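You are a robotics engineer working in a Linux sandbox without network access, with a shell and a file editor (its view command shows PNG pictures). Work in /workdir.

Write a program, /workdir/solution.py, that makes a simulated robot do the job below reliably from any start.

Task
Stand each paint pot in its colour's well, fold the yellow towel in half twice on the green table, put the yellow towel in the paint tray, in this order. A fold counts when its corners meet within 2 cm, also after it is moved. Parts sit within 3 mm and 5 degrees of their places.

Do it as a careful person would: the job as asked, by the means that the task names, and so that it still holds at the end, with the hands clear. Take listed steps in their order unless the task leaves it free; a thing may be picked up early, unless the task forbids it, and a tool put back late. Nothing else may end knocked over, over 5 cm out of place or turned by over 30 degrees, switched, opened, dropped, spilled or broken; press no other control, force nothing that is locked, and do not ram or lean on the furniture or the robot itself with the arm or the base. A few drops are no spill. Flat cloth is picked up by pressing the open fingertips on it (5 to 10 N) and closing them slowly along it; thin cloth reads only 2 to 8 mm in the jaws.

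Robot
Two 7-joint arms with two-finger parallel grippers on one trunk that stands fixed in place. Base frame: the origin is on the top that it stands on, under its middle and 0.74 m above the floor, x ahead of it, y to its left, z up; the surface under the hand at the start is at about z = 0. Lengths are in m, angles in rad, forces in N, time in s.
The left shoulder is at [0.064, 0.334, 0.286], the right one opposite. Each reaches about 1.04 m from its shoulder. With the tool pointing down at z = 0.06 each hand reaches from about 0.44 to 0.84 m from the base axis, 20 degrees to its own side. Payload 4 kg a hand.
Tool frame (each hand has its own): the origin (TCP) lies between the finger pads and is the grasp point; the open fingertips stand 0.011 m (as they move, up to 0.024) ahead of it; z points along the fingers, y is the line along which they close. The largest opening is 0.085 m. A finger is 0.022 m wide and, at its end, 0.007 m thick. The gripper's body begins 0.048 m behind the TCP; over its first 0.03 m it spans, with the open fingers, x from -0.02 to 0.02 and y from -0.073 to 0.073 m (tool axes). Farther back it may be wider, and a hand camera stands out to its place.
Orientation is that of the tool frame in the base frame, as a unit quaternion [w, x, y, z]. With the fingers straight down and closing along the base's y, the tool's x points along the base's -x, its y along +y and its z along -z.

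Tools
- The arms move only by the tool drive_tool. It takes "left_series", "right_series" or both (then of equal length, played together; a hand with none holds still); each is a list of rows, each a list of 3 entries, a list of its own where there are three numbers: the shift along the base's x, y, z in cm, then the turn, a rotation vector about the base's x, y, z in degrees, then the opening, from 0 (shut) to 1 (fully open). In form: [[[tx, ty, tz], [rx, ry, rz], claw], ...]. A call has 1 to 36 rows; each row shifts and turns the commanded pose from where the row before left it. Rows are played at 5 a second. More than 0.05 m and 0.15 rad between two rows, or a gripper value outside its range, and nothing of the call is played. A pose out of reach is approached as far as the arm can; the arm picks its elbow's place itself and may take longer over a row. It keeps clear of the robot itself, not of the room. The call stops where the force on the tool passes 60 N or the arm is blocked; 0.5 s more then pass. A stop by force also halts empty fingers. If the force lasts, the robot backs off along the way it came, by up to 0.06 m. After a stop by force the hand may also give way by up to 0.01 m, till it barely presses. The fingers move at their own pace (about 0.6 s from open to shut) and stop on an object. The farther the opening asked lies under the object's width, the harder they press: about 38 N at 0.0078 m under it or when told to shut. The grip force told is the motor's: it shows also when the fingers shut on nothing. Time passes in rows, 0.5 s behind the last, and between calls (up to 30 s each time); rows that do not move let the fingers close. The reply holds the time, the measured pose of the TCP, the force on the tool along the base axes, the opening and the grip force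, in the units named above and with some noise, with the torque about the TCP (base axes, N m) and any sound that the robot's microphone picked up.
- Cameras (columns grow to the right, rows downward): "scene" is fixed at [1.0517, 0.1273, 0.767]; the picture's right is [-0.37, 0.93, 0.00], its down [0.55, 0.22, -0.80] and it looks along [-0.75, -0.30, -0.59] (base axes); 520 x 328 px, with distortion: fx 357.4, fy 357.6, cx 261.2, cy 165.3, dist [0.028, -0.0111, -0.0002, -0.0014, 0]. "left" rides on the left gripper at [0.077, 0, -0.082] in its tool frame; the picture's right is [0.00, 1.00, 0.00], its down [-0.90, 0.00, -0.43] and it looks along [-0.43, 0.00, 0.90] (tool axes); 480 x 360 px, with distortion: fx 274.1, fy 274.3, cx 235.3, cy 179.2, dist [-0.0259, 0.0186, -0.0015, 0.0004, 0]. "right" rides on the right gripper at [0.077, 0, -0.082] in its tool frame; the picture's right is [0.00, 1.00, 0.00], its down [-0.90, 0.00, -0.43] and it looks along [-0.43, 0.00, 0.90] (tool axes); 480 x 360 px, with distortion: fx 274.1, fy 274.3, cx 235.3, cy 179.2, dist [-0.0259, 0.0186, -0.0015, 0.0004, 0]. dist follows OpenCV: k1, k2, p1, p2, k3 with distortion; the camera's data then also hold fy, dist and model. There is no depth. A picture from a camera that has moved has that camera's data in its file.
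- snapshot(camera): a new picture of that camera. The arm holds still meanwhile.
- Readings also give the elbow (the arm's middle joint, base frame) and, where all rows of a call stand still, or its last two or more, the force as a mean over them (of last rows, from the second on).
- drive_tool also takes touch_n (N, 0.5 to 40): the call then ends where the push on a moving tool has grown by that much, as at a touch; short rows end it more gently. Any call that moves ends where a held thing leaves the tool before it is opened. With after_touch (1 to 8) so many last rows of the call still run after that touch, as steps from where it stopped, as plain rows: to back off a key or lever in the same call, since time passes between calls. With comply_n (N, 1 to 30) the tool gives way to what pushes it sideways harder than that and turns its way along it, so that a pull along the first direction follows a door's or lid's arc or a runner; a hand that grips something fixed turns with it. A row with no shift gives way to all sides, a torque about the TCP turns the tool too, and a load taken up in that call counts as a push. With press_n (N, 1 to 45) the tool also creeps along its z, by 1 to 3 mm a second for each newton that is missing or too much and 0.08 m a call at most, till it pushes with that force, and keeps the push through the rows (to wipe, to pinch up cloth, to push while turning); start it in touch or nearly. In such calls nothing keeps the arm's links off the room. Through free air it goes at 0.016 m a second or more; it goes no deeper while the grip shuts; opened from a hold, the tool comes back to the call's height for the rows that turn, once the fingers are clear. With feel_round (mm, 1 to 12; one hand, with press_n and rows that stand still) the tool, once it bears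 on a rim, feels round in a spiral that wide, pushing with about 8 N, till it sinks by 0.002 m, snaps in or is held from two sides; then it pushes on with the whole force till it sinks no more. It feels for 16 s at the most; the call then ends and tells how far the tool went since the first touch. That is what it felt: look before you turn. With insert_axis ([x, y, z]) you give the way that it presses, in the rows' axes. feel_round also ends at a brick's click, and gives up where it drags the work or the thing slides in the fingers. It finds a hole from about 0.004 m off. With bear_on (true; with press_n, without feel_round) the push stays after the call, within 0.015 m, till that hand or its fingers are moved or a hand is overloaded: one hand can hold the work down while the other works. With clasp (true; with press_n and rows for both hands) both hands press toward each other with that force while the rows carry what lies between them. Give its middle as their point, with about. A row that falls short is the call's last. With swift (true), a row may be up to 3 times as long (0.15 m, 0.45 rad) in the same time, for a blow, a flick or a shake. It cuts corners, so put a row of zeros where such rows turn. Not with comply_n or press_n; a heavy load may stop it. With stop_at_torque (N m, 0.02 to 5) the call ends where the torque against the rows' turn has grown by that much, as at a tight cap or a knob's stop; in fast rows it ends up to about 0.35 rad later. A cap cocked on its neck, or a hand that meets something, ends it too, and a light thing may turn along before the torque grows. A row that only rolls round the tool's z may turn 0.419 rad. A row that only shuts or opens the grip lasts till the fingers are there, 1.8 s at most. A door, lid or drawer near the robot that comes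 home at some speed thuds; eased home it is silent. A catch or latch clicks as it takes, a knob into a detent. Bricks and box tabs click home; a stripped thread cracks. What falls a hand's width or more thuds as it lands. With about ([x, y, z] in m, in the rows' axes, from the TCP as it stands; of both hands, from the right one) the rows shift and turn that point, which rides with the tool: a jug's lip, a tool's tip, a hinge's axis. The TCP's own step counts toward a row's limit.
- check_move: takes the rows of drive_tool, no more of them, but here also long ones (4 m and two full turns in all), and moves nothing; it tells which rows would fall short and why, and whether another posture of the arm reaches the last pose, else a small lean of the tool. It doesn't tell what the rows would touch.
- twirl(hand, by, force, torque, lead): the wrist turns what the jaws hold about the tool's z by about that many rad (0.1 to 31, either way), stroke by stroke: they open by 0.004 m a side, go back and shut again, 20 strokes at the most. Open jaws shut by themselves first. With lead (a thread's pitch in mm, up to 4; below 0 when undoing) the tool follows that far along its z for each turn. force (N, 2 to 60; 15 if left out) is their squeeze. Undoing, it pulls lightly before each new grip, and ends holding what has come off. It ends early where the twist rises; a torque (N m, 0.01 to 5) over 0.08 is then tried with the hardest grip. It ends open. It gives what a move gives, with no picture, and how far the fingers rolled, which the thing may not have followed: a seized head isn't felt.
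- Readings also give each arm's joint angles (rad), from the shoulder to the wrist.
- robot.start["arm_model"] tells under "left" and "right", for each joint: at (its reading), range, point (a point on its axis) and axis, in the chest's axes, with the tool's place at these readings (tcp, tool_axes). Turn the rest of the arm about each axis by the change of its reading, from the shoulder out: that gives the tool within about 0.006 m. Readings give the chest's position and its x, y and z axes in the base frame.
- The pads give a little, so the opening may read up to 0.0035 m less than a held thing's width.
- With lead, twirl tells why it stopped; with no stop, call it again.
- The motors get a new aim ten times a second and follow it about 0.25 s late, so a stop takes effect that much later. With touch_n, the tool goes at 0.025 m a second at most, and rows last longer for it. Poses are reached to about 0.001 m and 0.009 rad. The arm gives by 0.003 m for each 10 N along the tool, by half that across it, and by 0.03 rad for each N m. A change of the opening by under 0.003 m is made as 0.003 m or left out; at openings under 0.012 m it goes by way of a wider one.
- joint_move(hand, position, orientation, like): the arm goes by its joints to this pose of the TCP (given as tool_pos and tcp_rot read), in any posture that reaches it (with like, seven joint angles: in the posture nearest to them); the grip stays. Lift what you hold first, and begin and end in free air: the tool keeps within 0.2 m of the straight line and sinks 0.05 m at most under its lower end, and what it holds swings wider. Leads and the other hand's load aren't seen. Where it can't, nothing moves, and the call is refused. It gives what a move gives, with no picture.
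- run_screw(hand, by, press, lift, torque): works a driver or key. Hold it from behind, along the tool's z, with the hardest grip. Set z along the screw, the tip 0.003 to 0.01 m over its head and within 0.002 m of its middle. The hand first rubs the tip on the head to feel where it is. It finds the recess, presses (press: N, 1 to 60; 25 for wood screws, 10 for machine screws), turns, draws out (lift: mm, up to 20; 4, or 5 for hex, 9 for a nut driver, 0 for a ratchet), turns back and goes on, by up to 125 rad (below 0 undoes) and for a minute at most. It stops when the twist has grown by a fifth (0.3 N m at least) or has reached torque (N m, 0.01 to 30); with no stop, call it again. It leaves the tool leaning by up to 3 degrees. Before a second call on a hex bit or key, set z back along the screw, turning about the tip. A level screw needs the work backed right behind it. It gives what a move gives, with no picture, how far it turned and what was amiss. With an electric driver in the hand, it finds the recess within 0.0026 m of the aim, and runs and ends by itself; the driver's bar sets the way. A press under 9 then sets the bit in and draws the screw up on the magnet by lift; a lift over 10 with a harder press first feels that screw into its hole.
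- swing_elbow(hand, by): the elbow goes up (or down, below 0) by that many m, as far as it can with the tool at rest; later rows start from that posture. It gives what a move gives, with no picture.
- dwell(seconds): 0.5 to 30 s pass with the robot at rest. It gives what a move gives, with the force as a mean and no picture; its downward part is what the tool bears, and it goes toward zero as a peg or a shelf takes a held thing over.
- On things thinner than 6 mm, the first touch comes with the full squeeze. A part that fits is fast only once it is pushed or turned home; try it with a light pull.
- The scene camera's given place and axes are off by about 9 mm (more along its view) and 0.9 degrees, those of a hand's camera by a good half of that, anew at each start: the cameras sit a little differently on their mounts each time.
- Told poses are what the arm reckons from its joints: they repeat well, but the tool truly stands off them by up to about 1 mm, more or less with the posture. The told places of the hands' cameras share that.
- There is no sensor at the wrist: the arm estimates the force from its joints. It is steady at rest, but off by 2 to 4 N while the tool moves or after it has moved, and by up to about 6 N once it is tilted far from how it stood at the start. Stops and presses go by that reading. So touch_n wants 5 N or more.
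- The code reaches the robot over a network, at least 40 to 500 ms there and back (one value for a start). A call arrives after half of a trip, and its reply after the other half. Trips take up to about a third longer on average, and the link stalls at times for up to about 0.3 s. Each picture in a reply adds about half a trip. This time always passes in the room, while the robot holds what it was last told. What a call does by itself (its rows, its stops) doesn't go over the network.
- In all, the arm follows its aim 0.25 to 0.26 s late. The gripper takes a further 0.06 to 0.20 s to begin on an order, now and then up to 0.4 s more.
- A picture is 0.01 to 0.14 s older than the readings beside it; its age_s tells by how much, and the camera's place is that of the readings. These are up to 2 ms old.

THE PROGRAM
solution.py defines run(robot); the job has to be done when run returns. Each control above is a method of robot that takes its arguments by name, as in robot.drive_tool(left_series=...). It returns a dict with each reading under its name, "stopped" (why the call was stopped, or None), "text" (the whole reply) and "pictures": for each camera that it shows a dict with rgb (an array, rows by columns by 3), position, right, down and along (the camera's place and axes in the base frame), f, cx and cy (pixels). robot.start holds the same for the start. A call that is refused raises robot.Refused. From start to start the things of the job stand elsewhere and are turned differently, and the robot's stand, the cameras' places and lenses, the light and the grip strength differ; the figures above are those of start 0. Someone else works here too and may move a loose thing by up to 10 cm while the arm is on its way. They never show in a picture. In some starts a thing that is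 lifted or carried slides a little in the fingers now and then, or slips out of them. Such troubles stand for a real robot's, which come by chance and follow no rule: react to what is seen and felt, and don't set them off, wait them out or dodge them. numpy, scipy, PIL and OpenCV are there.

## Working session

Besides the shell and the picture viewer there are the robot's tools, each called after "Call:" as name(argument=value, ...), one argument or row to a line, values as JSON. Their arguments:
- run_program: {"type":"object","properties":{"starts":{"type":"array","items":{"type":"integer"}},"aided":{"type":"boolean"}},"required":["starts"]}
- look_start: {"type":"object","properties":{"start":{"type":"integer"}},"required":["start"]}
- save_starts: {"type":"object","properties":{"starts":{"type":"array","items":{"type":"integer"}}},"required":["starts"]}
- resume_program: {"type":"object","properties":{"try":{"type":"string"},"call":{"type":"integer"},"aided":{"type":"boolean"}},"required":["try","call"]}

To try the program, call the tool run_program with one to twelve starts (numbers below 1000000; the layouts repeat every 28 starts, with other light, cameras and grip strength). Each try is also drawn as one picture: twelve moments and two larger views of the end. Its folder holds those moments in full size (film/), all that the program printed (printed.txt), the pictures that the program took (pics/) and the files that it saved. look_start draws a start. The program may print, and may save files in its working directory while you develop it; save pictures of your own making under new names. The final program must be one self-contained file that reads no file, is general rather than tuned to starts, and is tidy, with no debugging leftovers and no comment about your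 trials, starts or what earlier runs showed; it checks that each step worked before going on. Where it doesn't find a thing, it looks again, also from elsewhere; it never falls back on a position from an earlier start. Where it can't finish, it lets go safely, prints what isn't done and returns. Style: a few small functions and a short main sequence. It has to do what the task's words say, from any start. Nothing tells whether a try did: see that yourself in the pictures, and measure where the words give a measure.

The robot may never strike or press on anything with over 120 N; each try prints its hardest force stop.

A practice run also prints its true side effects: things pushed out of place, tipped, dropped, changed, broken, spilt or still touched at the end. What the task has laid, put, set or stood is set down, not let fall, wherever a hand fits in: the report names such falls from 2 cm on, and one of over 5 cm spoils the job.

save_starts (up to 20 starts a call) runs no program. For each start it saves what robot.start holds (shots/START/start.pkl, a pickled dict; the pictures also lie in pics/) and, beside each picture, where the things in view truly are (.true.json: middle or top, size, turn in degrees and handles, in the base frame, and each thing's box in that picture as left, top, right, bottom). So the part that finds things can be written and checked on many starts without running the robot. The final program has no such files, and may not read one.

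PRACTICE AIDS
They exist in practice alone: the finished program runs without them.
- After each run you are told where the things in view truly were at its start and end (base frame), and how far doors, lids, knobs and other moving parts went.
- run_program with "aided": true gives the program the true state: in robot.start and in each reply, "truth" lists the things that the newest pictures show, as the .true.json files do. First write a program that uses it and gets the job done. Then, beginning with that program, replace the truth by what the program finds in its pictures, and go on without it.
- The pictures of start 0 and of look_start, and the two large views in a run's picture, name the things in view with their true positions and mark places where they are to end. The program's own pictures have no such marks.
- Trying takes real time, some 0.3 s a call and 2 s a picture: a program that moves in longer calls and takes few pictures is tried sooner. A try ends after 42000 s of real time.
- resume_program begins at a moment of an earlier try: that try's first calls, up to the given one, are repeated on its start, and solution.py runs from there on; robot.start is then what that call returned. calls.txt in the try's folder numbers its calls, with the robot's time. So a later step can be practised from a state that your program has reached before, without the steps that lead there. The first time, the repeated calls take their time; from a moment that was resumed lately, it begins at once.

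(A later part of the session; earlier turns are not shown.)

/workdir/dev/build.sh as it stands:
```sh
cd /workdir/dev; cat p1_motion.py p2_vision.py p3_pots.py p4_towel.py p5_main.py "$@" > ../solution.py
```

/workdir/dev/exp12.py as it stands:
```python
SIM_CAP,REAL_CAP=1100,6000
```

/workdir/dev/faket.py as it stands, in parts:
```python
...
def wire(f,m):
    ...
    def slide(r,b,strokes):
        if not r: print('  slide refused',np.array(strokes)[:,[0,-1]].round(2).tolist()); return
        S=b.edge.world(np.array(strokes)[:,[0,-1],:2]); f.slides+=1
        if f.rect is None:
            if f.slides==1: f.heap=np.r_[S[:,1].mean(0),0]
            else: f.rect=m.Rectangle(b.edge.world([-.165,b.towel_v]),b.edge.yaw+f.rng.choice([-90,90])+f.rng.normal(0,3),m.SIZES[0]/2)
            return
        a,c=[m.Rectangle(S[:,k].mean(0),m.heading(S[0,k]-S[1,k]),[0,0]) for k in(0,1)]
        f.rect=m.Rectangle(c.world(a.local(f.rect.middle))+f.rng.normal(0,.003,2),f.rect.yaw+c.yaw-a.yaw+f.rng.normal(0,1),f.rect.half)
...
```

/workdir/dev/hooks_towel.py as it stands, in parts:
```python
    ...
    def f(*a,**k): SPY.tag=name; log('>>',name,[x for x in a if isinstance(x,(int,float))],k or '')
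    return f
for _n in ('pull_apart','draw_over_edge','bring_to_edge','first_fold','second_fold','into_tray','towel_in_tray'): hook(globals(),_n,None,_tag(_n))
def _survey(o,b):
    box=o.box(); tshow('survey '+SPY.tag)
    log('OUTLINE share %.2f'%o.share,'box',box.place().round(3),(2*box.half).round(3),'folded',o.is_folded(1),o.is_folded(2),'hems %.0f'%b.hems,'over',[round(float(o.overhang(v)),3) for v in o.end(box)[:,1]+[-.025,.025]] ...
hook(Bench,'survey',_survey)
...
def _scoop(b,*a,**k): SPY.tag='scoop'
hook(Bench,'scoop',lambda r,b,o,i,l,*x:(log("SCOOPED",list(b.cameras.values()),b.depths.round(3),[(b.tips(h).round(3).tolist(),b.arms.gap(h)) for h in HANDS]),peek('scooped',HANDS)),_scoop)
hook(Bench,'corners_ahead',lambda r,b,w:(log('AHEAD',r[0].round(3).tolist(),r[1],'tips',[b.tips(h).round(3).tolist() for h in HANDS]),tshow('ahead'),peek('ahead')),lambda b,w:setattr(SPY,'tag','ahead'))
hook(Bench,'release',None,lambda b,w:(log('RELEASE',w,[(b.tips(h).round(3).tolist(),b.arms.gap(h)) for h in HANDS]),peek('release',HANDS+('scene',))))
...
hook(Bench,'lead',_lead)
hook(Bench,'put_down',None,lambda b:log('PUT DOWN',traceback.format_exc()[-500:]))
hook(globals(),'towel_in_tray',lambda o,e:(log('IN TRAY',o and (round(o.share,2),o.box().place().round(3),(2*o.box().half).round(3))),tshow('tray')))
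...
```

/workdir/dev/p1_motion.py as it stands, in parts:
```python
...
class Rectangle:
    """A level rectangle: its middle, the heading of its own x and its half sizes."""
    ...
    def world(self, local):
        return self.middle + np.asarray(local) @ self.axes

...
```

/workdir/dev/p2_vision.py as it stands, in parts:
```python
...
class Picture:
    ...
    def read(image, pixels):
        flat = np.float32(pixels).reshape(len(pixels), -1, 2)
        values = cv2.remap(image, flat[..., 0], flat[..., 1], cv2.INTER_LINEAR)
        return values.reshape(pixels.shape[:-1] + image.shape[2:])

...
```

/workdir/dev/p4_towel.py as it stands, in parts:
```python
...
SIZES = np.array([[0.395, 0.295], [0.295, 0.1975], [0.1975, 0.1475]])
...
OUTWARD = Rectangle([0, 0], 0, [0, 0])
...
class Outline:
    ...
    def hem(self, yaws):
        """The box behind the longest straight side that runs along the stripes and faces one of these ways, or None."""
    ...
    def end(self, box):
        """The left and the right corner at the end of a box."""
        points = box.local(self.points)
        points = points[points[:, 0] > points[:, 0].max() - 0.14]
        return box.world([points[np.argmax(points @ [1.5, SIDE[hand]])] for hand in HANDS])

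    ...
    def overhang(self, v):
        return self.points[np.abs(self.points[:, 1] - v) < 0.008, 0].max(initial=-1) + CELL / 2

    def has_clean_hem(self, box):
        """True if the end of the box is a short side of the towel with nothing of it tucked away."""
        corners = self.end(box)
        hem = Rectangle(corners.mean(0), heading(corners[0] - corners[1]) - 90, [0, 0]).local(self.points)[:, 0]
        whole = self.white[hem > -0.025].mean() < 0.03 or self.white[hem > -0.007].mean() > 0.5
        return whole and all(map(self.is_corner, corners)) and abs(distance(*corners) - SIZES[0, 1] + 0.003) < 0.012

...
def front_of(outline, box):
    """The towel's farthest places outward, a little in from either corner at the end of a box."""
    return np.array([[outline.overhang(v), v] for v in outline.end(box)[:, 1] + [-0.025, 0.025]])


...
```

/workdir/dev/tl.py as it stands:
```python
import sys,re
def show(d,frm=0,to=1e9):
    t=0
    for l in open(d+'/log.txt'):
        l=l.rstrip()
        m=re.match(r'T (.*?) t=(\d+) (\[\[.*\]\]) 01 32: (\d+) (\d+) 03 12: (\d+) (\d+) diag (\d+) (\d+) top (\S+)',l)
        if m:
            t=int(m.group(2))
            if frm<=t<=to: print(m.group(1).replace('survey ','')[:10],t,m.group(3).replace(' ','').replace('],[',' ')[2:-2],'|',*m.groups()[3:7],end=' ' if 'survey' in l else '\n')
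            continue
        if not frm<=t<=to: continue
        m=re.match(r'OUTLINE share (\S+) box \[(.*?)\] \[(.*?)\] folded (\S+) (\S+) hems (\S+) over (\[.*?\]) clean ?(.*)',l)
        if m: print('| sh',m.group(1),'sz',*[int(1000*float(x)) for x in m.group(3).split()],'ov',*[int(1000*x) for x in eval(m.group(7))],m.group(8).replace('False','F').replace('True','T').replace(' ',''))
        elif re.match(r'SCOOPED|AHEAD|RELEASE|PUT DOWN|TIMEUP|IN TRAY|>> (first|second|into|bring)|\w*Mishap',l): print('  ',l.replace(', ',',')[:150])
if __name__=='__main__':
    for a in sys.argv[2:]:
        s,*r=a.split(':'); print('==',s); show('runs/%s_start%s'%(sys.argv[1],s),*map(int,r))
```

```bash
cd /workdir; python3 - <<'E'
p='dev/hooks_towel.py'; s=open(p).read()
def rep(a,b):
    global s
    assert s.count(a)==1,a; s=s.replace(a,b)
rep("('pull_apart','draw_over_edge','bring_to_edge',","('pull_apart','draw_over_edge','haul_in','offer_hem','bring_to_edge',")
i=s.index("'clean',[(int(e.yaw)"); j=s.index("\n",i)
s=s[:i]+"'clean',[(int(e.yaw),int(2000*e.half[1]),bool(o.has_clean_hem(e))) for e in [o.hem(range(a,a+90,3)) for a in (-45,45,135,225)] if e] if not b.folds else '')"+s[j:]
rep("[round(float(o.overhang(v)),3) for v in o.end(box)[:,1]+[-.025,.025]]","front_of(o,OUTWARD)[:,0].round(3).tolist()")
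rep("lambda r,b,o,i,l,*x:","lambda r,b,o,i,*x:")
rep("r[0].round(3).tolist(),r[1],","r[0].round(3).tolist(),round(r[1],3),")
rep("traceback.format_exc()[-500:]","traceback.format_exc().strip().splitlines()[-1][:140]")
open(p,'w').write(s)
p='dev/faket.py'; s=open(p).read()
rep("f.rect=m.Rectangle(b.edge.world([-.165,b.towel_v]),b.edge.yaw+f.rng.choice([-90,90])+f.rng.normal(0,3),m.SIZES[0]/2)","y=f.rng.choice([-90,90,0,0]); f.rect=m.Rectangle(b.edge.world([-.165 if y else -.14,b.towel_v]),b.edge.yaw+y+f.rng.normal(0,3),m.SIZES[0]/2)")
open(p,'w').write(s)
p='dev/tl.py'; s=open(p).read()
rep(">> (first|second|into|bring)",">> (second|into)")
open(p,'w').write(s)
E
grep -n "def hook" -A12 dev/hooks_pots.py | head -20; sh dev/build.sh devlog.py exp12.py hooks_pots.py hooks_towel.py; (NOPOTS=1 V=1 python3 dev/faket.py 1 6 11 > /tmp/f1.txt 2>&1 &) ; NOPOTS=1 V=1 python3 dev/faket.py 8 12 3 2>&1 | cut -c1-170 | tail -30; sleep 20; cut -c1-170 /tmp/f1.txt | tail -30
```

```text
7:def hook(owner,name,after=None,before=None):
8-    f=owner[name] if isinstance(owner,dict) else getattr(owner,name)
9-    def g(*a,**k):
10-        if before: before(*a,**k)
11-        r=f(*a,**k)
12-        if after: after(r,*a,**k)
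13-        return r
14-    owner.__setitem__(name,g) if isinstance(owner,dict) else setattr(owner,name,g)
15-def _cal(r,e):
16-    if not r: return log('CAL failed')
17-    log('CAL tray',e.tray.place(),'table',e.arms.table.place(),'front',e.tray.local(e.arms.table.world([0.34,0])),'mounts',e.mounts['left'],e.mounts['right'],'\n',e.palette.round(2).tolist())
18-    pickle.dump(dict(mounts=e.mounts,palette=e.palette,tray=e.tray.place(),table=e.arms.table.place()),open('cal.pkl','wb'))
19-hook(Eyes,'calibrate',_cal)
  tight draw_over_edge -0.006 go 
  stance scoop [-0.324  0.53   0.25 ] (np.float64(0.0), 10) -> [[0.0, 10.0], [5.0, 30.0]]
  stance scoop [-0.324  0.53   0.208] (0, 10) -> [[0, 10], [5, 25]]
  stance scoop [-0.264  0.53   0.158] (0, 10) -> [[0, 10], [0, 25]]
  stance scoop [-0.177  0.53   0.07 ] (15, 10) -> [[15, 10], [15, 30]]
  stance scoop [-0.127  0.53   0.018] (27, 10) -> [[27, 10], [2, 30]]
t=240 spread 247
8 clock 240 pics 49 cpu 46 slides 6 mishaps 0 off [0.3, 0.3, 0.3, 0.3, 0.2, 0.2, 0.2, 0.2, 0.2]
  stance  [-0.11  -0.019  0.28 ] (10, 0) -> [[10, 0], [20, 5]]
  stance pull_apart [-0.11  -0.065  0.28 ] (10, 0) -> [[10, 0], [20, 0]]
  stance draw_over_edge [-0.11  -0.065  0.28 ] (10, 0) -> [[10, 0], [20, 0]]
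  stance offer_hem [-0.11  -0.067  0.28 ] (10, 0) -> [[10, 0], [20, 0]]
  stance haul_in [-0.11  -0.003  0.28 ] (10, 0) -> [[10, 0], [20, 5]]
  stance ahead [-0.11  -0.004  0.28 ] (10, 0) -> [[10, 0], [20, 5]]
  stance bring_to_edge [-0.11  0.    0.28] (10, 0) -> [[10, 0], [20, 5]]
  stance ahead [-0.11  -0.002  0.28 ] (10, 0) -> [[10, 0], [20, 5]]
  stance bring_to_edge [-0.11  0.    0.28] (10, 0) -> [[10, 0], [20, 5]]
  stance bring_to_edge [-0.11  -0.001  0.28 ] (10, 0) -> [[10, 0], [20, 5]]
  stance scoop [-0.263  0.26   0.25 ] (np.float64(0.0), 10) -> [[0.0, 10.0], [0.0, 20.0]]
  stance scoop [-0.324  0.346  0.25 ] (np.float64(0.0), 10) -> [[0.0, 10.0], [0.0, 35.0]]
  stance scoop [-0.324  0.346  0.208] (0, 10) -> [[0, 10], [5, 30]]
  stance scoop [-0.264  0.346  0.158] (0, 10) -> [[0, 10], [5, 25]]
  stance scoop [-0.177  0.346  0.07 ] (15, 10) -> [[15, 10], [15, 20]]
  stance scoop [-0.127  0.346  0.018] (27, 10) -> [[17, 5], [22, 20]]
t=246 spread 247
12 clock 246 pics 51 cpu 37 slides 7 mishaps 0 off [0.2, 0.2, 0.3, 0.3, 0.4, 0.4, 0.5, 0.6, 0.6]
  stance ahead [-0.169  0.005  0.011] (-4, 10) -> [[-4, 10], [6, 10]]
t=221 spread 247
3 clock 221 pics 49 cpu 36 slides 6 mishaps 0 off [0.2, 0.2, 0.2, 0.3, 0.3, 0.4, 0.4, 0.5, 0.6]
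  stance ahead [-0.174  0.005  0.011] (-4, 10) -> [[-4, 10], [6, 10]]
  tight scoop -0.002 go 
t=241 spread 247
1 clock 241 pics 53 cpu 37 slides 8 mishaps 0 off [0.1, 0.1, 0.1, 0.2, 0.2, 0.3, 0.3, 0.4, 0.4]
  stance scoop [0.035 0.    0.375] (0, 10) -> [[-10, 5], [0, 10]]
  tight ahead -0.02 go 
  stance scoop [0.01 0.   0.04] (27, 10) -> [[17, 10], [27, 10]]
  stance scoop [-0.324  0.346  0.25 ] (np.float64(0.0), 10) -> [[0.0, 10.0], [0.0, 25.0]]
  stance scoop [-0.324  0.346  0.208] (0, 10) -> [[0, 10], [5, 20]]
  stance scoop [-0.127  0.346  0.018] (27, 10) -> [[17, 5], [27, 15]]
t=246 spread 247
6 clock 246 pics 53 cpu 33 slides 8 mishaps 0 off [0.2, 0.3, 0.3, 0.3, 0.3, 0.3, 0.3, 0.4, 0.4]
  stance ahead [-0.174  0.004  0.011] (-4, 10) -> [[-4, 10], [6, 10]]
t=218 spread 247
11 clock 218 pics 49 cpu 36 slides 6 mishaps 0 off [0.4, 0.3, 0.2, 0.2, 0.2, 0.3, 0.4, 0.5, 0.7]
```

```bash
cd /workdir; echo "SIM_CAP,REAL_CAP=950,5000" > dev/exp12.py; sh dev/build.sh devlog.py exp12.py hooks_pots.py hooks_towel.py; python3 -m py_compile solution.py && echo ok
```

```text
ok
```

Call:
run_program(
  starts=[57,60,63,68,72,73,76,78,79,81,82,93],
  aided=true,
)

```text
start 57: the program ran to its end; ended at 658 s after 336 calls; force stops 0; side effects: none; picture: runs/019_start57/film.png
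truly, at the start (base frame, m): yellow paint pot middle [0.449, -0.435, 0.024], turned -30.0 degrees; orange paint pot middle [0.24, -0.523, 0.024], turned 116.0 degrees; red paint pot middle [0.236, -0.662, 0.024], turned 3.0 degrees; pink paint pot middle [0.328, -0.601, 0.024], turned 136.0 degrees; purple paint pot middle [0.445, -0.72, 0.024], turned -179.0 degrees; blue paint pot middle [0.256, -0.385, 0.024], turned 142.0 degrees; teal paint pot middle [0.12, -0.574, 0.024], turned -56.0 degrees; green paint pot middle [0.351, -0.737, 0.024], turned 108.0 degrees; black paint pot middle [0.165, -0.727, 0.024], turned -89.0 degrees; yellow towel middle [0.243, -0.219, 0.021], its own corners [[0.277, -0.342, 0.001], [0.295, -0.209, 0.001], [0.166, -0.125, 0.001], [0.218, -0.331, 0.001]], 26% lying open; green table top [0.151, -0.2, 0.0], turned -90.0 degrees; paint tray top [0.286, 0.135, 0.005], turned 90.0 degrees; paint tray middle [0.286, 0.11, 0.013], turned 90.0 degrees; folded orange shirt middle [0.279, -1.07, 0.031], turned 91.0 degrees; folded orange shirt middle [0.276, -1.074, 0.01], turned 89.0 degrees
truly, at the end (base frame, m): yellow paint pot middle [0.437, 0.01, 0.029], turned -15.0 degrees; orange paint pot middle [0.399, 0.009, 0.029], turned 161.0 degrees; red paint pot middle [0.362, 0.009, 0.029], turned 63.0 degrees; pink paint pot middle [0.323, 0.009, 0.029], turned -174.0 degrees; purple paint pot middle [0.286, 0.01, 0.029], turned -133.0 degrees; blue paint pot middle [0.248, 0.009, 0.029], turned -143.0 degrees; teal paint pot middle [0.21, 0.009, 0.029], turned 19.0 degrees; green paint pot middle [0.171, 0.009, 0.029], turned 168.0 degrees; black paint pot middle [0.133, 0.009, 0.029], turned -14.0 degrees; yellow towel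 middle [0.29, 0.132, 0.01], its own corners [[0.386, 0.199, 0.008], [0.391, 0.196, 0.008], [0.383, 0.197, 0.006], [0.37, 0.205, 0.008]], 26% lying open; green table top [0.151, -0.2, 0.0], turned -90.0 degrees; paint tray top [0.286, 0.135, 0.005], turned 90.0 degrees
t=658 spread 23

start 60: the program ran to its end; ended at 635 s after 350 calls; force stops 0; side effects: none; picture: runs/019_start60/film.png
truly, at the start (base frame, m): yellow paint pot middle [0.165, -0.624, 0.024], turned 162.0 degrees; orange paint pot middle [0.369, -0.354, 0.024], turned 168.0 degrees; red paint pot middle [0.298, -0.61, 0.024], turned -13.0 degrees; pink paint pot middle [0.169, -0.542, 0.024], turned 104.0 degrees; purple paint pot middle [0.358, -0.698, 0.024], turned -123.0 degrees; blue paint pot middle [0.361, -0.499, 0.024], turned 37.0 degrees; teal paint pot middle [0.445, -0.515, 0.024], turned -4.0 degrees; green paint pot middle [0.072, -0.687, 0.024], turned 151.0 degrees; black paint pot middle [0.301, -0.46, 0.024], turned -82.0 degrees; yellow towel middle [0.206, -0.203, 0.021], its own corners [[0.163, -0.323, 0.001], [0.256, -0.227, 0.001], [0.224, -0.072, 0.001], [0.086, -0.245, 0.001]], 26% lying open; paint tray top [0.286, 0.135, 0.005], turned 90.0 degrees; paint tray middle [0.286, 0.11, 0.013], turned 90.0 degrees
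truly, at the end (base frame, m): yellow paint pot middle [0.438, 0.01, 0.029], turned -123.0 degrees; orange paint pot middle [0.4, 0.01, 0.029], turned 171.0 degrees; red paint pot middle [0.362, 0.01, 0.029], turned 27.0 degrees; pink paint pot middle [0.324, 0.01, 0.029], turned 164.0 degrees; purple paint pot middle [0.286, 0.01, 0.029], turned -80.0 degrees; blue paint pot middle [0.248, 0.01, 0.029], turned 67.0 degrees; teal paint pot middle [0.209, 0.009, 0.029], turned 27.0 degrees; green paint pot middle [0.171, 0.009, 0.029], turned -119.0 degrees; black paint pot middle [0.134, 0.009, 0.029], turned -48.0 degrees; yellow towel middle [0.292, 0.137, 0.009], its own corners [[0.395, 0.198, 0.009], [0.393, 0.203, 0.006], [0.381, 0.208, 0.007], [0.382, 0.2, 0.006]], 27% lying open; green table top [0.151, -0.2, 0.0], turned -90.0 degrees; paint tray top [0.286, 0.135, 0.005], turned 90.0 degrees
t=635 spread 17

start 63: the program ran to its end; ended at 603 s after 308 calls; force stops 0; side effects: none; picture: runs/019_start63/film.png
truly, at the start (base frame, m): yellow paint pot middle [0.456, -0.402, 0.024], turned 132.0 degrees; orange paint pot middle [0.391, -0.581, 0.024], turned 8.0 degrees; red paint pot middle [0.372, -0.352, 0.024], turned -24.0 degrees; pink paint pot middle [0.249, -0.689, 0.024], turned 37.0 degrees; purple paint pot middle [0.338, -0.469, 0.024], turned 146.0 degrees; blue paint pot middle [0.16, -0.522, 0.024], turned -80.0 degrees; teal paint pot middle [0.038, -0.58, 0.024], turned -91.0 degrees; green paint pot middle [0.046, -0.694, 0.024], turned -173.0 degrees; black paint pot middle [0.163, -0.365, 0.024], turned 161.0 degrees; yellow towel middle [0.258, -0.259, 0.021], its own corners [[0.228, -0.379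, 0.001], [0.316, -0.27, 0.001], [0.281, -0.14, 0.001], [0.169, -0.27, 0.001]], 24% lying open; green table top [0.151, -0.2, 0.0], turned -90.0 degrees; paint tray top [0.286, 0.135, 0.005], turned 90.0 degrees; paint tray middle [0.286, 0.11, 0.013], turned 90.0 degrees
truly, at the end (base frame, m): yellow paint pot middle [0.438, 0.01, 0.029], turned 150.0 degrees; orange paint pot middle [0.399, 0.01, 0.029], turned 42.0 degrees; red paint pot middle [0.363, 0.01, 0.029], turned -24.0 degrees; pink paint pot middle [0.324, 0.01, 0.029], turned 97.0 degrees; purple paint pot middle [0.285, 0.009, 0.029], turned 176.0 degrees; blue paint pot middle [0.247, 0.01, 0.029], turned -23.0 degrees; teal paint pot middle [0.21, 0.01, 0.029], turned -6.0 degrees; green paint pot middle [0.172, 0.01, 0.029], turned -82.0 degrees; black paint pot middle [0.134, 0.01, 0.029], turned 131.0 degrees; yellow towel middle [0.296, 0.13, 0.009], its own corners [[0.393, 0.192, 0.011], [0.391, 0.201, 0.009], [0.388, 0.2, 0.007], [0.386, 0.2, 0.006]], 26% lying open; green table top [0.151, -0.2, 0.0], turned -90.0 degrees; paint tray top [0.286, 0.136, 0.005], turned 90.0 degrees
t=603 spread 12

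start 68: the program ran to its end; ended at 694 s after 282 calls; force stops 0; side effects: none; picture: runs/019_start68/film.png
truly, at the start (base frame, m): yellow paint pot middle [0.132, 0.147, 0.024], turned -177.0 degrees; orange paint pot middle [-0.151, -0.059, 0.024], turned -40.0 degrees; red paint pot middle [0.081, -0.134, 0.024], turned -30.0 degrees; pink paint pot middle [-0.014, 0.159, 0.024], turned 13.0 degrees; purple paint pot middle [0.169, -0.135, 0.024], turned -24.0 degrees; blue paint pot middle [0.046, 0.208, 0.024], turned 103.0 degrees; teal paint pot middle [0.117, -0.064, 0.024], turned 70.0 degrees; green paint pot middle [0.37, -0.029, 0.024], turned 44.0 degrees; black paint pot middle [0.128, -0.207, 0.024], turned 159.0 degrees; yellow towel middle [0.276, 0.181, 0.019], its own corners [[0.232, 0.052, 0.001], [0.322, 0.146, 0.001], [0.285, 0.294, 0.002], [0.181, 0.122, 0.001]], 28% lying open; green table top [0.248, 0.247, 0.0], turned -135.0 degrees; paint tray top [0.58, 0.388, 0.005], turned 45.0 degrees; paint tray middle [0.563, 0.371, 0.013], turned 45.0 degrees
truly, at the end (base frame, m): yellow paint pot middle [0.597, 0.192, 0.029], turned -178.0 degrees; orange paint pot middle [0.571, 0.219, 0.029], turned 109.0 degrees; red paint pot middle [0.544, 0.245, 0.029], turned 15.0 degrees; pink paint pot middle [0.517, 0.273, 0.029], turned 117.0 degrees; purple paint pot middle [0.49, 0.3, 0.029], turned 6.0 degrees; blue paint pot middle [0.463, 0.327, 0.029], turned 133.0 degrees; teal paint pot middle [0.437, 0.353, 0.029], turned 100.0 degrees; green paint pot middle [0.41, 0.38, 0.029], turned 44.0 degrees; black paint pot middle [0.383, 0.407, 0.029], turned 159.0 degrees; yellow towel middle [0.592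, 0.387, 0.009], its own corners [[0.704, 0.359, 0.011], [0.707, 0.363, 0.008], [0.707, 0.367, 0.007], [0.706, 0.364, 0.006]], 26% lying open; green table top [0.248, 0.247, 0.0], turned -135.0 degrees; paint tray top [0.58, 0.389, 0.005], turned 45.0 degrees; paint tray middle [0.562, 0.371, 0.013], turned 45.0 degrees
solution.py:360: RuntimeWarning: invalid value encountered in arccos
  like = [-side * np.radians(bearing), np.arcsin(upper[:2] @ direction(bearing)), 0, np.arccos(upper @ fore), 0,
t=694 spread 9

start 72: the program ran to its end; ended at 677 s after 336 calls; force stops 0; side effects: none; picture: runs/019_start72/film.png
truly, at the start (base frame, m): yellow paint pot middle [0.186, -0.617, 0.024], turned 92.0 degrees; orange paint pot middle [0.37, -0.363, 0.024], turned -106.0 degrees; red paint pot middle [0.301, -0.406, 0.024], turned 176.0 degrees; pink paint pot middle [0.383, -0.457, 0.024], turned 177.0 degrees; purple paint pot middle [0.221, -0.558, 0.024], turned -30.0 degrees; blue paint pot middle [0.023, -0.421, 0.024], turned 109.0 degrees; teal paint pot middle [0.183, -0.438, 0.024], turned -168.0 degrees; green paint pot middle [0.302, -0.713, 0.024], turned 73.0 degrees; black paint pot middle [0.429, -0.717, 0.024], turned -79.0 degrees; yellow towel middle [0.261, -0.227, 0.018], its own corners [[0.311, -0.35, 0.001], [0.325, -0.22, 0.001], [0.221, -0.122, 0.001], [0.174, -0.295, 0.001]], 28% lying open; green table top [0.151, -0.2, 0.0], turned -90.0 degrees; paint tray top [0.286, 0.135, 0.005], turned 90.0 degrees; paint tray middle [0.286, 0.11, 0.013], turned 90.0 degrees; folded orange shirt middle [0.279, -1.07, 0.031], turned 91.0 degrees; folded orange shirt middle [0.276, -1.074, 0.01], turned 89.0 degrees
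truly, at the end (base frame, m): yellow paint pot middle [0.438, 0.01, 0.029], turned 152.0 degrees; orange paint pot middle [0.401, 0.01, 0.029], turned -104.0 degrees; red paint pot middle [0.363, 0.01, 0.029], turned -169.0 degrees; pink paint pot middle [0.325, 0.01, 0.029], turned 165.0 degrees; purple paint pot middle [0.287, 0.01, 0.029], turned 29.0 degrees; blue paint pot middle [0.248, 0.009, 0.029], turned -146.0 degrees; teal paint pot middle [0.21, 0.009, 0.029], turned -63.0 degrees; green paint pot middle [0.173, 0.009, 0.029], turned 135.0 degrees; black paint pot middle [0.135, 0.009, 0.029], turned -33.0 degrees; yellow towel middle [0.287, 0.13, 0.009], its own corners [[0.382, 0.199, 0.008], [0.382, 0.195, 0.006], [0.382, 0.193, 0.011], [0.383, 0.2, 0.009]], 27% lying open; green table top [0.151, -0.2, 0.0], turned -90.0 degrees; paint tray top [0.286, 0.135, 0.005], turned 90.0 degrees
t=677 spread 7

start 73: the program ran to its end; ended at 927 s after 445 calls; force stops 0; side effects: none; picture: runs/019_start73/film.png
truly, at the start (base frame, m): yellow paint pot middle [0.432, -0.476, 0.024], turned -138.0 degrees; orange paint pot middle [0.293, -0.686, 0.024], turned 152.0 degrees; red paint pot middle [0.391, -0.407, 0.024], turned -112.0 degrees; pink paint pot middle [0.223, -0.436, 0.024], turned -3.0 degrees; purple paint pot middle [0.452, -0.536, 0.024], turned -98.0 degrees; blue paint pot middle [0.212, -0.549, 0.024], turned 28.0 degrees; teal paint pot middle [0.381, -0.673, 0.024], turned 38.0 degrees; green paint pot middle [0.108, -0.412, 0.024], turned 160.0 degrees; black paint pot middle [0.19, -0.689, 0.024], turned -28.0 degrees; yellow towel middle [0.217, -0.186, 0.02], its own corners [[0.19, -0.312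, 0.001], [0.269, -0.195, 0.001], [0.199, -0.067, 0.001], [0.114, -0.241, 0.001]], 26% lying open; green table top [0.151, -0.2, 0.0], turned -90.0 degrees; paint tray top [0.286, 0.135, 0.005], turned 90.0 degrees; paint tray middle [0.286, 0.11, 0.013], turned 90.0 degrees
truly, at the end (base frame, m): yellow paint pot middle [0.437, 0.011, 0.029], turned -118.0 degrees; orange paint pot middle [0.4, 0.01, 0.029], turned -153.0 degrees; red paint pot middle [0.362, 0.01, 0.029], turned -98.0 degrees; pink paint pot middle [0.323, 0.01, 0.029], turned 26.0 degrees; purple paint pot middle [0.286, 0.011, 0.029], turned -68.0 degrees; blue paint pot middle [0.247, 0.011, 0.029], turned 161.0 degrees; teal paint pot middle [0.21, 0.011, 0.029], turned 82.0 degrees; green paint pot middle [0.171, 0.01, 0.029], turned -139.0 degrees; black paint pot middle [0.134, 0.01, 0.029], turned 46.0 degrees; yellow towel middle [0.291, 0.132, 0.009], its own corners [[0.385, 0.199, 0.013], [0.383, 0.203, 0.009], [0.387, 0.204, 0.008], [0.386, 0.199, 0.006]], 27% lying open; green table top [0.151, -0.2, 0.0], turned -90.0 degrees; paint tray top [0.286, 0.136, 0.005], turned 90.0 degrees
t=927 spread 7

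start 76: the program ran to its end; ended at 783 s after 394 calls; force stops 0; side effects: none; picture: runs/019_start76/film.png
truly, at the start (base frame, m): yellow paint pot middle [0.445, -0.589, 0.024], turned -153.0 degrees; orange paint pot middle [0.174, -0.543, 0.024], turned -76.0 degrees; red paint pot middle [0.2, -0.636, 0.024], turned -115.0 degrees; pink paint pot middle [0.248, -0.545, 0.024], turned 5.0 degrees; purple paint pot middle [0.364, -0.67, 0.024], turned 89.0 degrees; blue paint pot middle [0.267, -0.436, 0.024], turned 30.0 degrees; teal paint pot middle [0.399, -0.364, 0.024], turned -42.0 degrees; green paint pot middle [0.198, -0.425, 0.024], turned -136.0 degrees; black paint pot middle [0.137, -0.618, 0.024], turned -102.0 degrees; yellow towel middle [0.212, -0.212, 0.019], its own corners [[0.162, -0.332, 0.001], [0.269, -0.232, 0.001], [0.218, -0.092, 0.001], [0.082, -0.201, 0.001]], 26% lying open; green table top [0.151, -0.2, 0.0], turned -90.0 degrees; paint tray top [0.286, 0.135, 0.005], turned 90.0 degrees; folded orange shirt middle [0.279, -1.07, 0.031], turned 91.0 degrees; folded orange shirt middle [0.276, -1.074, 0.01], turned 89.0 degrees; paint tray middle [0.286, 0.11, 0.013], turned 90.0 degrees
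truly, at the end (base frame, m): yellow paint pot middle [0.438, 0.01, 0.029], turned -123.0 degrees; orange paint pot middle [0.399, 0.01, 0.029], turned -16.0 degrees; red paint pot middle [0.361, 0.01, 0.029], turned -60.0 degrees; pink paint pot middle [0.324, 0.009, 0.029], turned 23.0 degrees; purple paint pot middle [0.285, 0.01, 0.029], turned 134.0 degrees; blue paint pot middle [0.247, 0.009, 0.029], turned 60.0 degrees; teal paint pot middle [0.209, 0.009, 0.029], turned -43.0 degrees; green paint pot middle [0.171, 0.01, 0.029], turned -106.0 degrees; black paint pot middle [0.133, 0.009, 0.029], turned -30.0 degrees; yellow towel middle [0.295, 0.136, 0.009], its own corners [[0.392, 0.196, 0.013], [0.391, 0.2, 0.009], [0.389, 0.203, 0.008], [0.39, 0.199, 0.007]], 26% lying open; green table top [0.151, -0.2, 0.0], turned -90.0 degrees; paint tray top [0.286, 0.135, 0.005], turned 90.0 degrees
t=783 spread 9

start 78: the program ran to its end; ended at 593 s after 269 calls; force stops 0; side effects: none; picture: runs/019_start78/film.png
truly, at the start (base frame, m): yellow paint pot middle [0.149, -0.632, 0.024], turned -43.0 degrees; orange paint pot middle [0.228, -0.404, 0.024], turned -146.0 degrees; red paint pot middle [0.439, -0.585, 0.024], turned -108.0 degrees; pink paint pot middle [0.209, -0.709, 0.024], turned -97.0 degrees; purple paint pot middle [0.398, -0.404, 0.024], turned 159.0 degrees; blue paint pot middle [0.269, -0.654, 0.024], turned 156.0 degrees; teal paint pot middle [0.238, -0.47, 0.024], turned -63.0 degrees; green paint pot middle [0.324, -0.561, 0.024], turned 30.0 degrees; black paint pot middle [0.171, -0.559, 0.024], turned 133.0 degrees; yellow towel middle [0.213, -0.246, 0.022], its own corners [[0.248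, -0.372, 0.001], [0.202, -0.223, 0.001], [0.161, -0.114, 0.001], [0.102, -0.241, 0.001]], 24% lying open; paint tray top [0.286, 0.135, 0.005], turned 90.0 degrees; paint tray middle [0.286, 0.11, 0.013], turned 90.0 degrees
truly, at the end (base frame, m): yellow paint pot middle [0.437, 0.009, 0.029], turned 32.0 degrees; orange paint pot middle [0.4, 0.008, 0.029], turned -71.0 degrees; red paint pot middle [0.362, 0.008, 0.029], turned -78.0 degrees; pink paint pot middle [0.323, 0.009, 0.029], turned -22.0 degrees; purple paint pot middle [0.286, 0.009, 0.029], turned 173.0 degrees; blue paint pot middle [0.247, 0.009, 0.029], turned -144.0 degrees; teal paint pot middle [0.21, 0.009, 0.029], turned -18.0 degrees; green paint pot middle [0.171, 0.009, 0.029], turned 75.0 degrees; black paint pot middle [0.133, 0.009, 0.029], turned -168.0 degrees; yellow towel middle [0.293, 0.139, 0.009], its own corners [[0.391, 0.201, 0.011], [0.387, 0.206, 0.009], [0.383, 0.21, 0.007], [0.39, 0.206, 0.006]], 26% lying open; green table top [0.151, -0.2, 0.0], turned -90.0 degrees; paint tray top [0.286, 0.135, 0.005], turned 90.0 degrees
t=593 spread 13

start 79: the program ran to its end; ended at 622 s after 303 calls; force stops 0; side effects: none; picture: runs/019_start79/film.png
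truly, at the start (base frame, m): yellow paint pot middle [0.077, -0.168, 0.024], turned 39.0 degrees; orange paint pot middle [0.375, 0.036, 0.024], turned -113.0 degrees; red paint pot middle [0.102, -0.046, 0.024], turned 152.0 degrees; pink paint pot middle [0.258, -0.281, 0.024], turned -141.0 degrees; purple paint pot middle [0.269, -0.06, 0.024], turned -167.0 degrees; blue paint pot middle [0.326, -0.208, 0.024], turned -164.0 degrees; teal paint pot middle [0.444, 0.012, 0.024], turned 102.0 degrees; green paint pot middle [0.314, -0.143, 0.024], turned -16.0 degrees; black paint pot middle [0.399, -0.25, 0.024], turned -7.0 degrees; yellow towel middle [0.232, 0.125, 0.02], its own corners [[0.197, -0.008, 0.001], [0.285, 0.11, 0.001], [0.213, 0.235, 0.001], [0.09, 0.123, 0.001]], 28% lying open; paint tray top [0.286, 0.535, 0.005], turned 90.0 degrees; paint tray middle [0.286, 0.51, 0.013], turned 90.0 degrees
truly, at the end (base frame, m): yellow paint pot middle [0.438, 0.409, 0.029], turned 81.0 degrees; orange paint pot middle [0.4, 0.409, 0.029], turned 31.0 degrees; red paint pot middle [0.363, 0.409, 0.029], turned -148.0 degrees; pink paint pot middle [0.324, 0.41, 0.029], turned -111.0 degrees; purple paint pot middle [0.286, 0.41, 0.029], turned -106.0 degrees; blue paint pot middle [0.248, 0.41, 0.029], turned -149.0 degrees; teal paint pot middle [0.21, 0.41, 0.029], turned 147.0 degrees; green paint pot middle [0.172, 0.41, 0.029], turned -62.0 degrees; black paint pot middle [0.134, 0.41, 0.029], turned -38.0 degrees; yellow towel middle [0.295, 0.534, 0.009], its own corners [[0.39, 0.599, 0.012], [0.39, 0.602, 0.008], [0.387, 0.604, 0.008], [0.387, 0.601, 0.006]], 26% lying open; green table top [0.151, 0.2, 0.0], turned -90.0 degrees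; paint tray top [0.286, 0.536, 0.005], turned 90.0 degrees; folded orange shirt middle [0.279, -0.67, 0.031], turned 91.0 degrees; folded orange shirt middle [0.276, -0.674, 0.01], turned 89.0 degrees; paint tray middle [0.286, 0.511, 0.013], turned 90.0 degrees
t=622 spread 7

start 81: the program ran to its end; ended at 758 s after 380 calls; force stops 0; side effects: none; picture: runs/019_start81/film.png
truly, at the start (base frame, m): yellow paint pot middle [0.424, -0.654, 0.024], turned -80.0 degrees; orange paint pot middle [0.397, -0.72, 0.024], turned -99.0 degrees; red paint pot middle [0.282, -0.555, 0.024], turned -147.0 degrees; pink paint pot middle [0.06, -0.521, 0.024], turned -56.0 degrees; purple paint pot middle [0.213, -0.511, 0.024], turned 84.0 degrees; blue paint pot middle [0.408, -0.423, 0.024], turned 71.0 degrees; teal paint pot middle [0.21, -0.597, 0.024], turned 20.0 degrees; green paint pot middle [0.381, -0.569, 0.024], turned -30.0 degrees; black paint pot middle [0.452, -0.488, 0.024], turned 127.0 degrees; yellow towel middle [0.323, -0.284, 0.022], its own corners [[0.32, -0.408, 0.001], [0.375, -0.277, 0.001], [0.283, -0.162, 0.001], [0.205, -0.342, 0.001]], 25% lying open; green table top [0.151, -0.2, 0.0], turned -90.0 degrees; paint tray top [0.286, 0.135, 0.005], turned 90.0 degrees; folded orange shirt middle [0.279, -1.07, 0.031], turned 91.0 degrees; folded orange shirt middle [0.276, -1.074, 0.01], turned 89.0 degrees; paint tray middle [0.286, 0.11, 0.013], turned 90.0 degrees
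truly, at the end (base frame, m): yellow paint pot middle [0.438, 0.009, 0.029], turned -35.0 degrees; orange paint pot middle [0.399, 0.009, 0.029], turned -54.0 degrees; red paint pot middle [0.362, 0.009, 0.029], turned -101.0 degrees; pink paint pot middle [0.323, 0.009, 0.029], turned 34.0 degrees; purple paint pot middle [0.285, 0.009, 0.029], turned 128.0 degrees; blue paint pot middle [0.247, 0.009, 0.029], turned 86.0 degrees; teal paint pot middle [0.209, 0.009, 0.029], turned 80.0 degrees; green paint pot middle [0.172, 0.009, 0.029], turned 0.0 degrees; black paint pot middle [0.134, 0.01, 0.029], turned 142.0 degrees; yellow towel middle [0.292, 0.134, 0.009], its own corners [[0.391, 0.194, 0.011], [0.389, 0.202, 0.009], [0.386, 0.202, 0.008], [0.385, 0.202, 0.006]], 27% lying open; green table top [0.151, -0.2, 0.0], turned -90.0 degrees; paint tray top [0.286, 0.135, 0.005], turned 90.0 degrees
t=758 spread 11

start 82: the program ran to its end; ended at 666 s after 347 calls; force stops 0; side effects: none; picture: runs/019_start82/film.png
truly, at the start (base frame, m): yellow paint pot middle [0.246, -0.679, 0.024], turned 88.0 degrees; orange paint pot middle [0.073, -0.441, 0.024], turned -99.0 degrees; red paint pot middle [0.401, -0.576, 0.024], turned -178.0 degrees; pink paint pot middle [0.09, -0.609, 0.024], turned 2.0 degrees; purple paint pot middle [0.233, -0.417, 0.024], turned 134.0 degrees; blue paint pot middle [0.296, -0.474, 0.024], turned 43.0 degrees; teal paint pot middle [0.166, -0.45, 0.024], turned -74.0 degrees; green paint pot middle [0.418, -0.371, 0.024], turned -15.0 degrees; black paint pot middle [0.368, -0.703, 0.024], turned 171.0 degrees; yellow towel middle [0.264, -0.255, 0.019], its own corners [[0.231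, -0.387, 0.001], [0.313, -0.277, 0.001], [0.253, -0.126, 0.004], [0.146, -0.252, 0.001]], 28% lying open; green table top [0.151, -0.2, 0.0], turned -90.0 degrees; paint tray top [0.286, 0.135, 0.005], turned 90.0 degrees; paint tray middle [0.286, 0.11, 0.013], turned 90.0 degrees
truly, at the end (base frame, m): yellow paint pot middle [0.44, 0.009, 0.029], turned 148.0 degrees; orange paint pot middle [0.4, 0.009, 0.029], turned -8.0 degrees; red paint pot middle [0.364, 0.009, 0.029], turned -147.0 degrees; pink paint pot middle [0.325, 0.01, 0.029], turned 93.0 degrees; purple paint pot middle [0.287, 0.009, 0.029], turned 165.0 degrees; blue paint pot middle [0.25, 0.009, 0.029], turned 74.0 degrees; teal paint pot middle [0.211, 0.008, 0.029], turned 32.0 degrees; green paint pot middle [0.174, 0.009, 0.029], turned -15.0 degrees; black paint pot middle [0.136, 0.009, 0.029], turned -137.0 degrees; yellow towel middle [0.294, 0.135, 0.009], its own corners [[0.392, 0.197, 0.013], [0.392, 0.201, 0.009], [0.389, 0.204, 0.008], [0.391, 0.2, 0.007]], 26% lying open; green table top [0.151, -0.2, 0.0], turned -90.0 degrees; paint tray top [0.287, 0.135, 0.005], turned 90.0 degrees
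t=666 spread 9

start 93: the program ran to its end; ended at 777 s after 378 calls; force stops 0; side effects: none; picture: runs/019_start93/film.png
truly, at the start (base frame, m): yellow paint pot middle [0.381, -0.569, 0.024], turned 129.0 degrees; orange paint pot middle [0.265, -0.616, 0.024], turned -10.0 degrees; red paint pot middle [0.264, -0.401, 0.024], turned 143.0 degrees; pink paint pot middle [0.137, -0.543, 0.024], turned 122.0 degrees; purple paint pot middle [0.381, -0.733, 0.024], turned -64.0 degrees; blue paint pot middle [0.153, -0.705, 0.024], turned 39.0 degrees; teal paint pot middle [0.364, -0.637, 0.024], turned 113.0 degrees; green paint pot middle [0.148, -0.432, 0.024], turned 10.0 degrees; black paint pot middle [0.027, -0.553, 0.024], turned 95.0 degrees; yellow towel middle [0.204, -0.199, 0.022], its own corners [[0.194, -0.337, 0.001], [0.252, -0.198, 0.001], [0.155, -0.095, 0.001], [0.127, -0.241, 0.001]], 22% lying open; green table top [0.151, -0.2, 0.0], turned -90.0 degrees; paint tray top [0.286, 0.135, 0.005], turned 90.0 degrees; paint tray middle [0.286, 0.11, 0.013], turned 90.0 degrees; folded orange shirt middle [0.279, -1.07, 0.031], turned 91.0 degrees; folded orange shirt middle [0.276, -1.074, 0.01], turned 89.0 degrees
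truly, at the end (base frame, m): yellow paint pot middle [0.438, 0.013, 0.029], turned 160.0 degrees; orange paint pot middle [0.399, 0.013, 0.029], turned 50.0 degrees; red paint pot middle [0.362, 0.013, 0.029], turned -141.0 degrees; pink paint pot middle [0.323, 0.012, 0.029], turned -163.0 degrees; purple paint pot middle [0.286, 0.011, 0.029], turned -19.0 degrees; blue paint pot middle [0.248, 0.011, 0.029], turned -44.0 degrees; teal paint pot middle [0.209, 0.011, 0.029], turned 158.0 degrees; green paint pot middle [0.171, 0.01, 0.029], turned 55.0 degrees; black paint pot middle [0.134, 0.01, 0.029], turned -155.0 degrees; yellow towel middle [0.294, 0.145, 0.009], its own corners [[0.388, 0.201, 0.012], [0.4, 0.196, 0.014], [0.404, 0.197, 0.006], [0.379, 0.202, 0.01]], 27% lying open; green table top [0.151, -0.2, 0.0], turned -90.0 degrees; paint tray top [0.284, 0.138, 0.005], turned 90.0 degrees
t=777 spread 26
```

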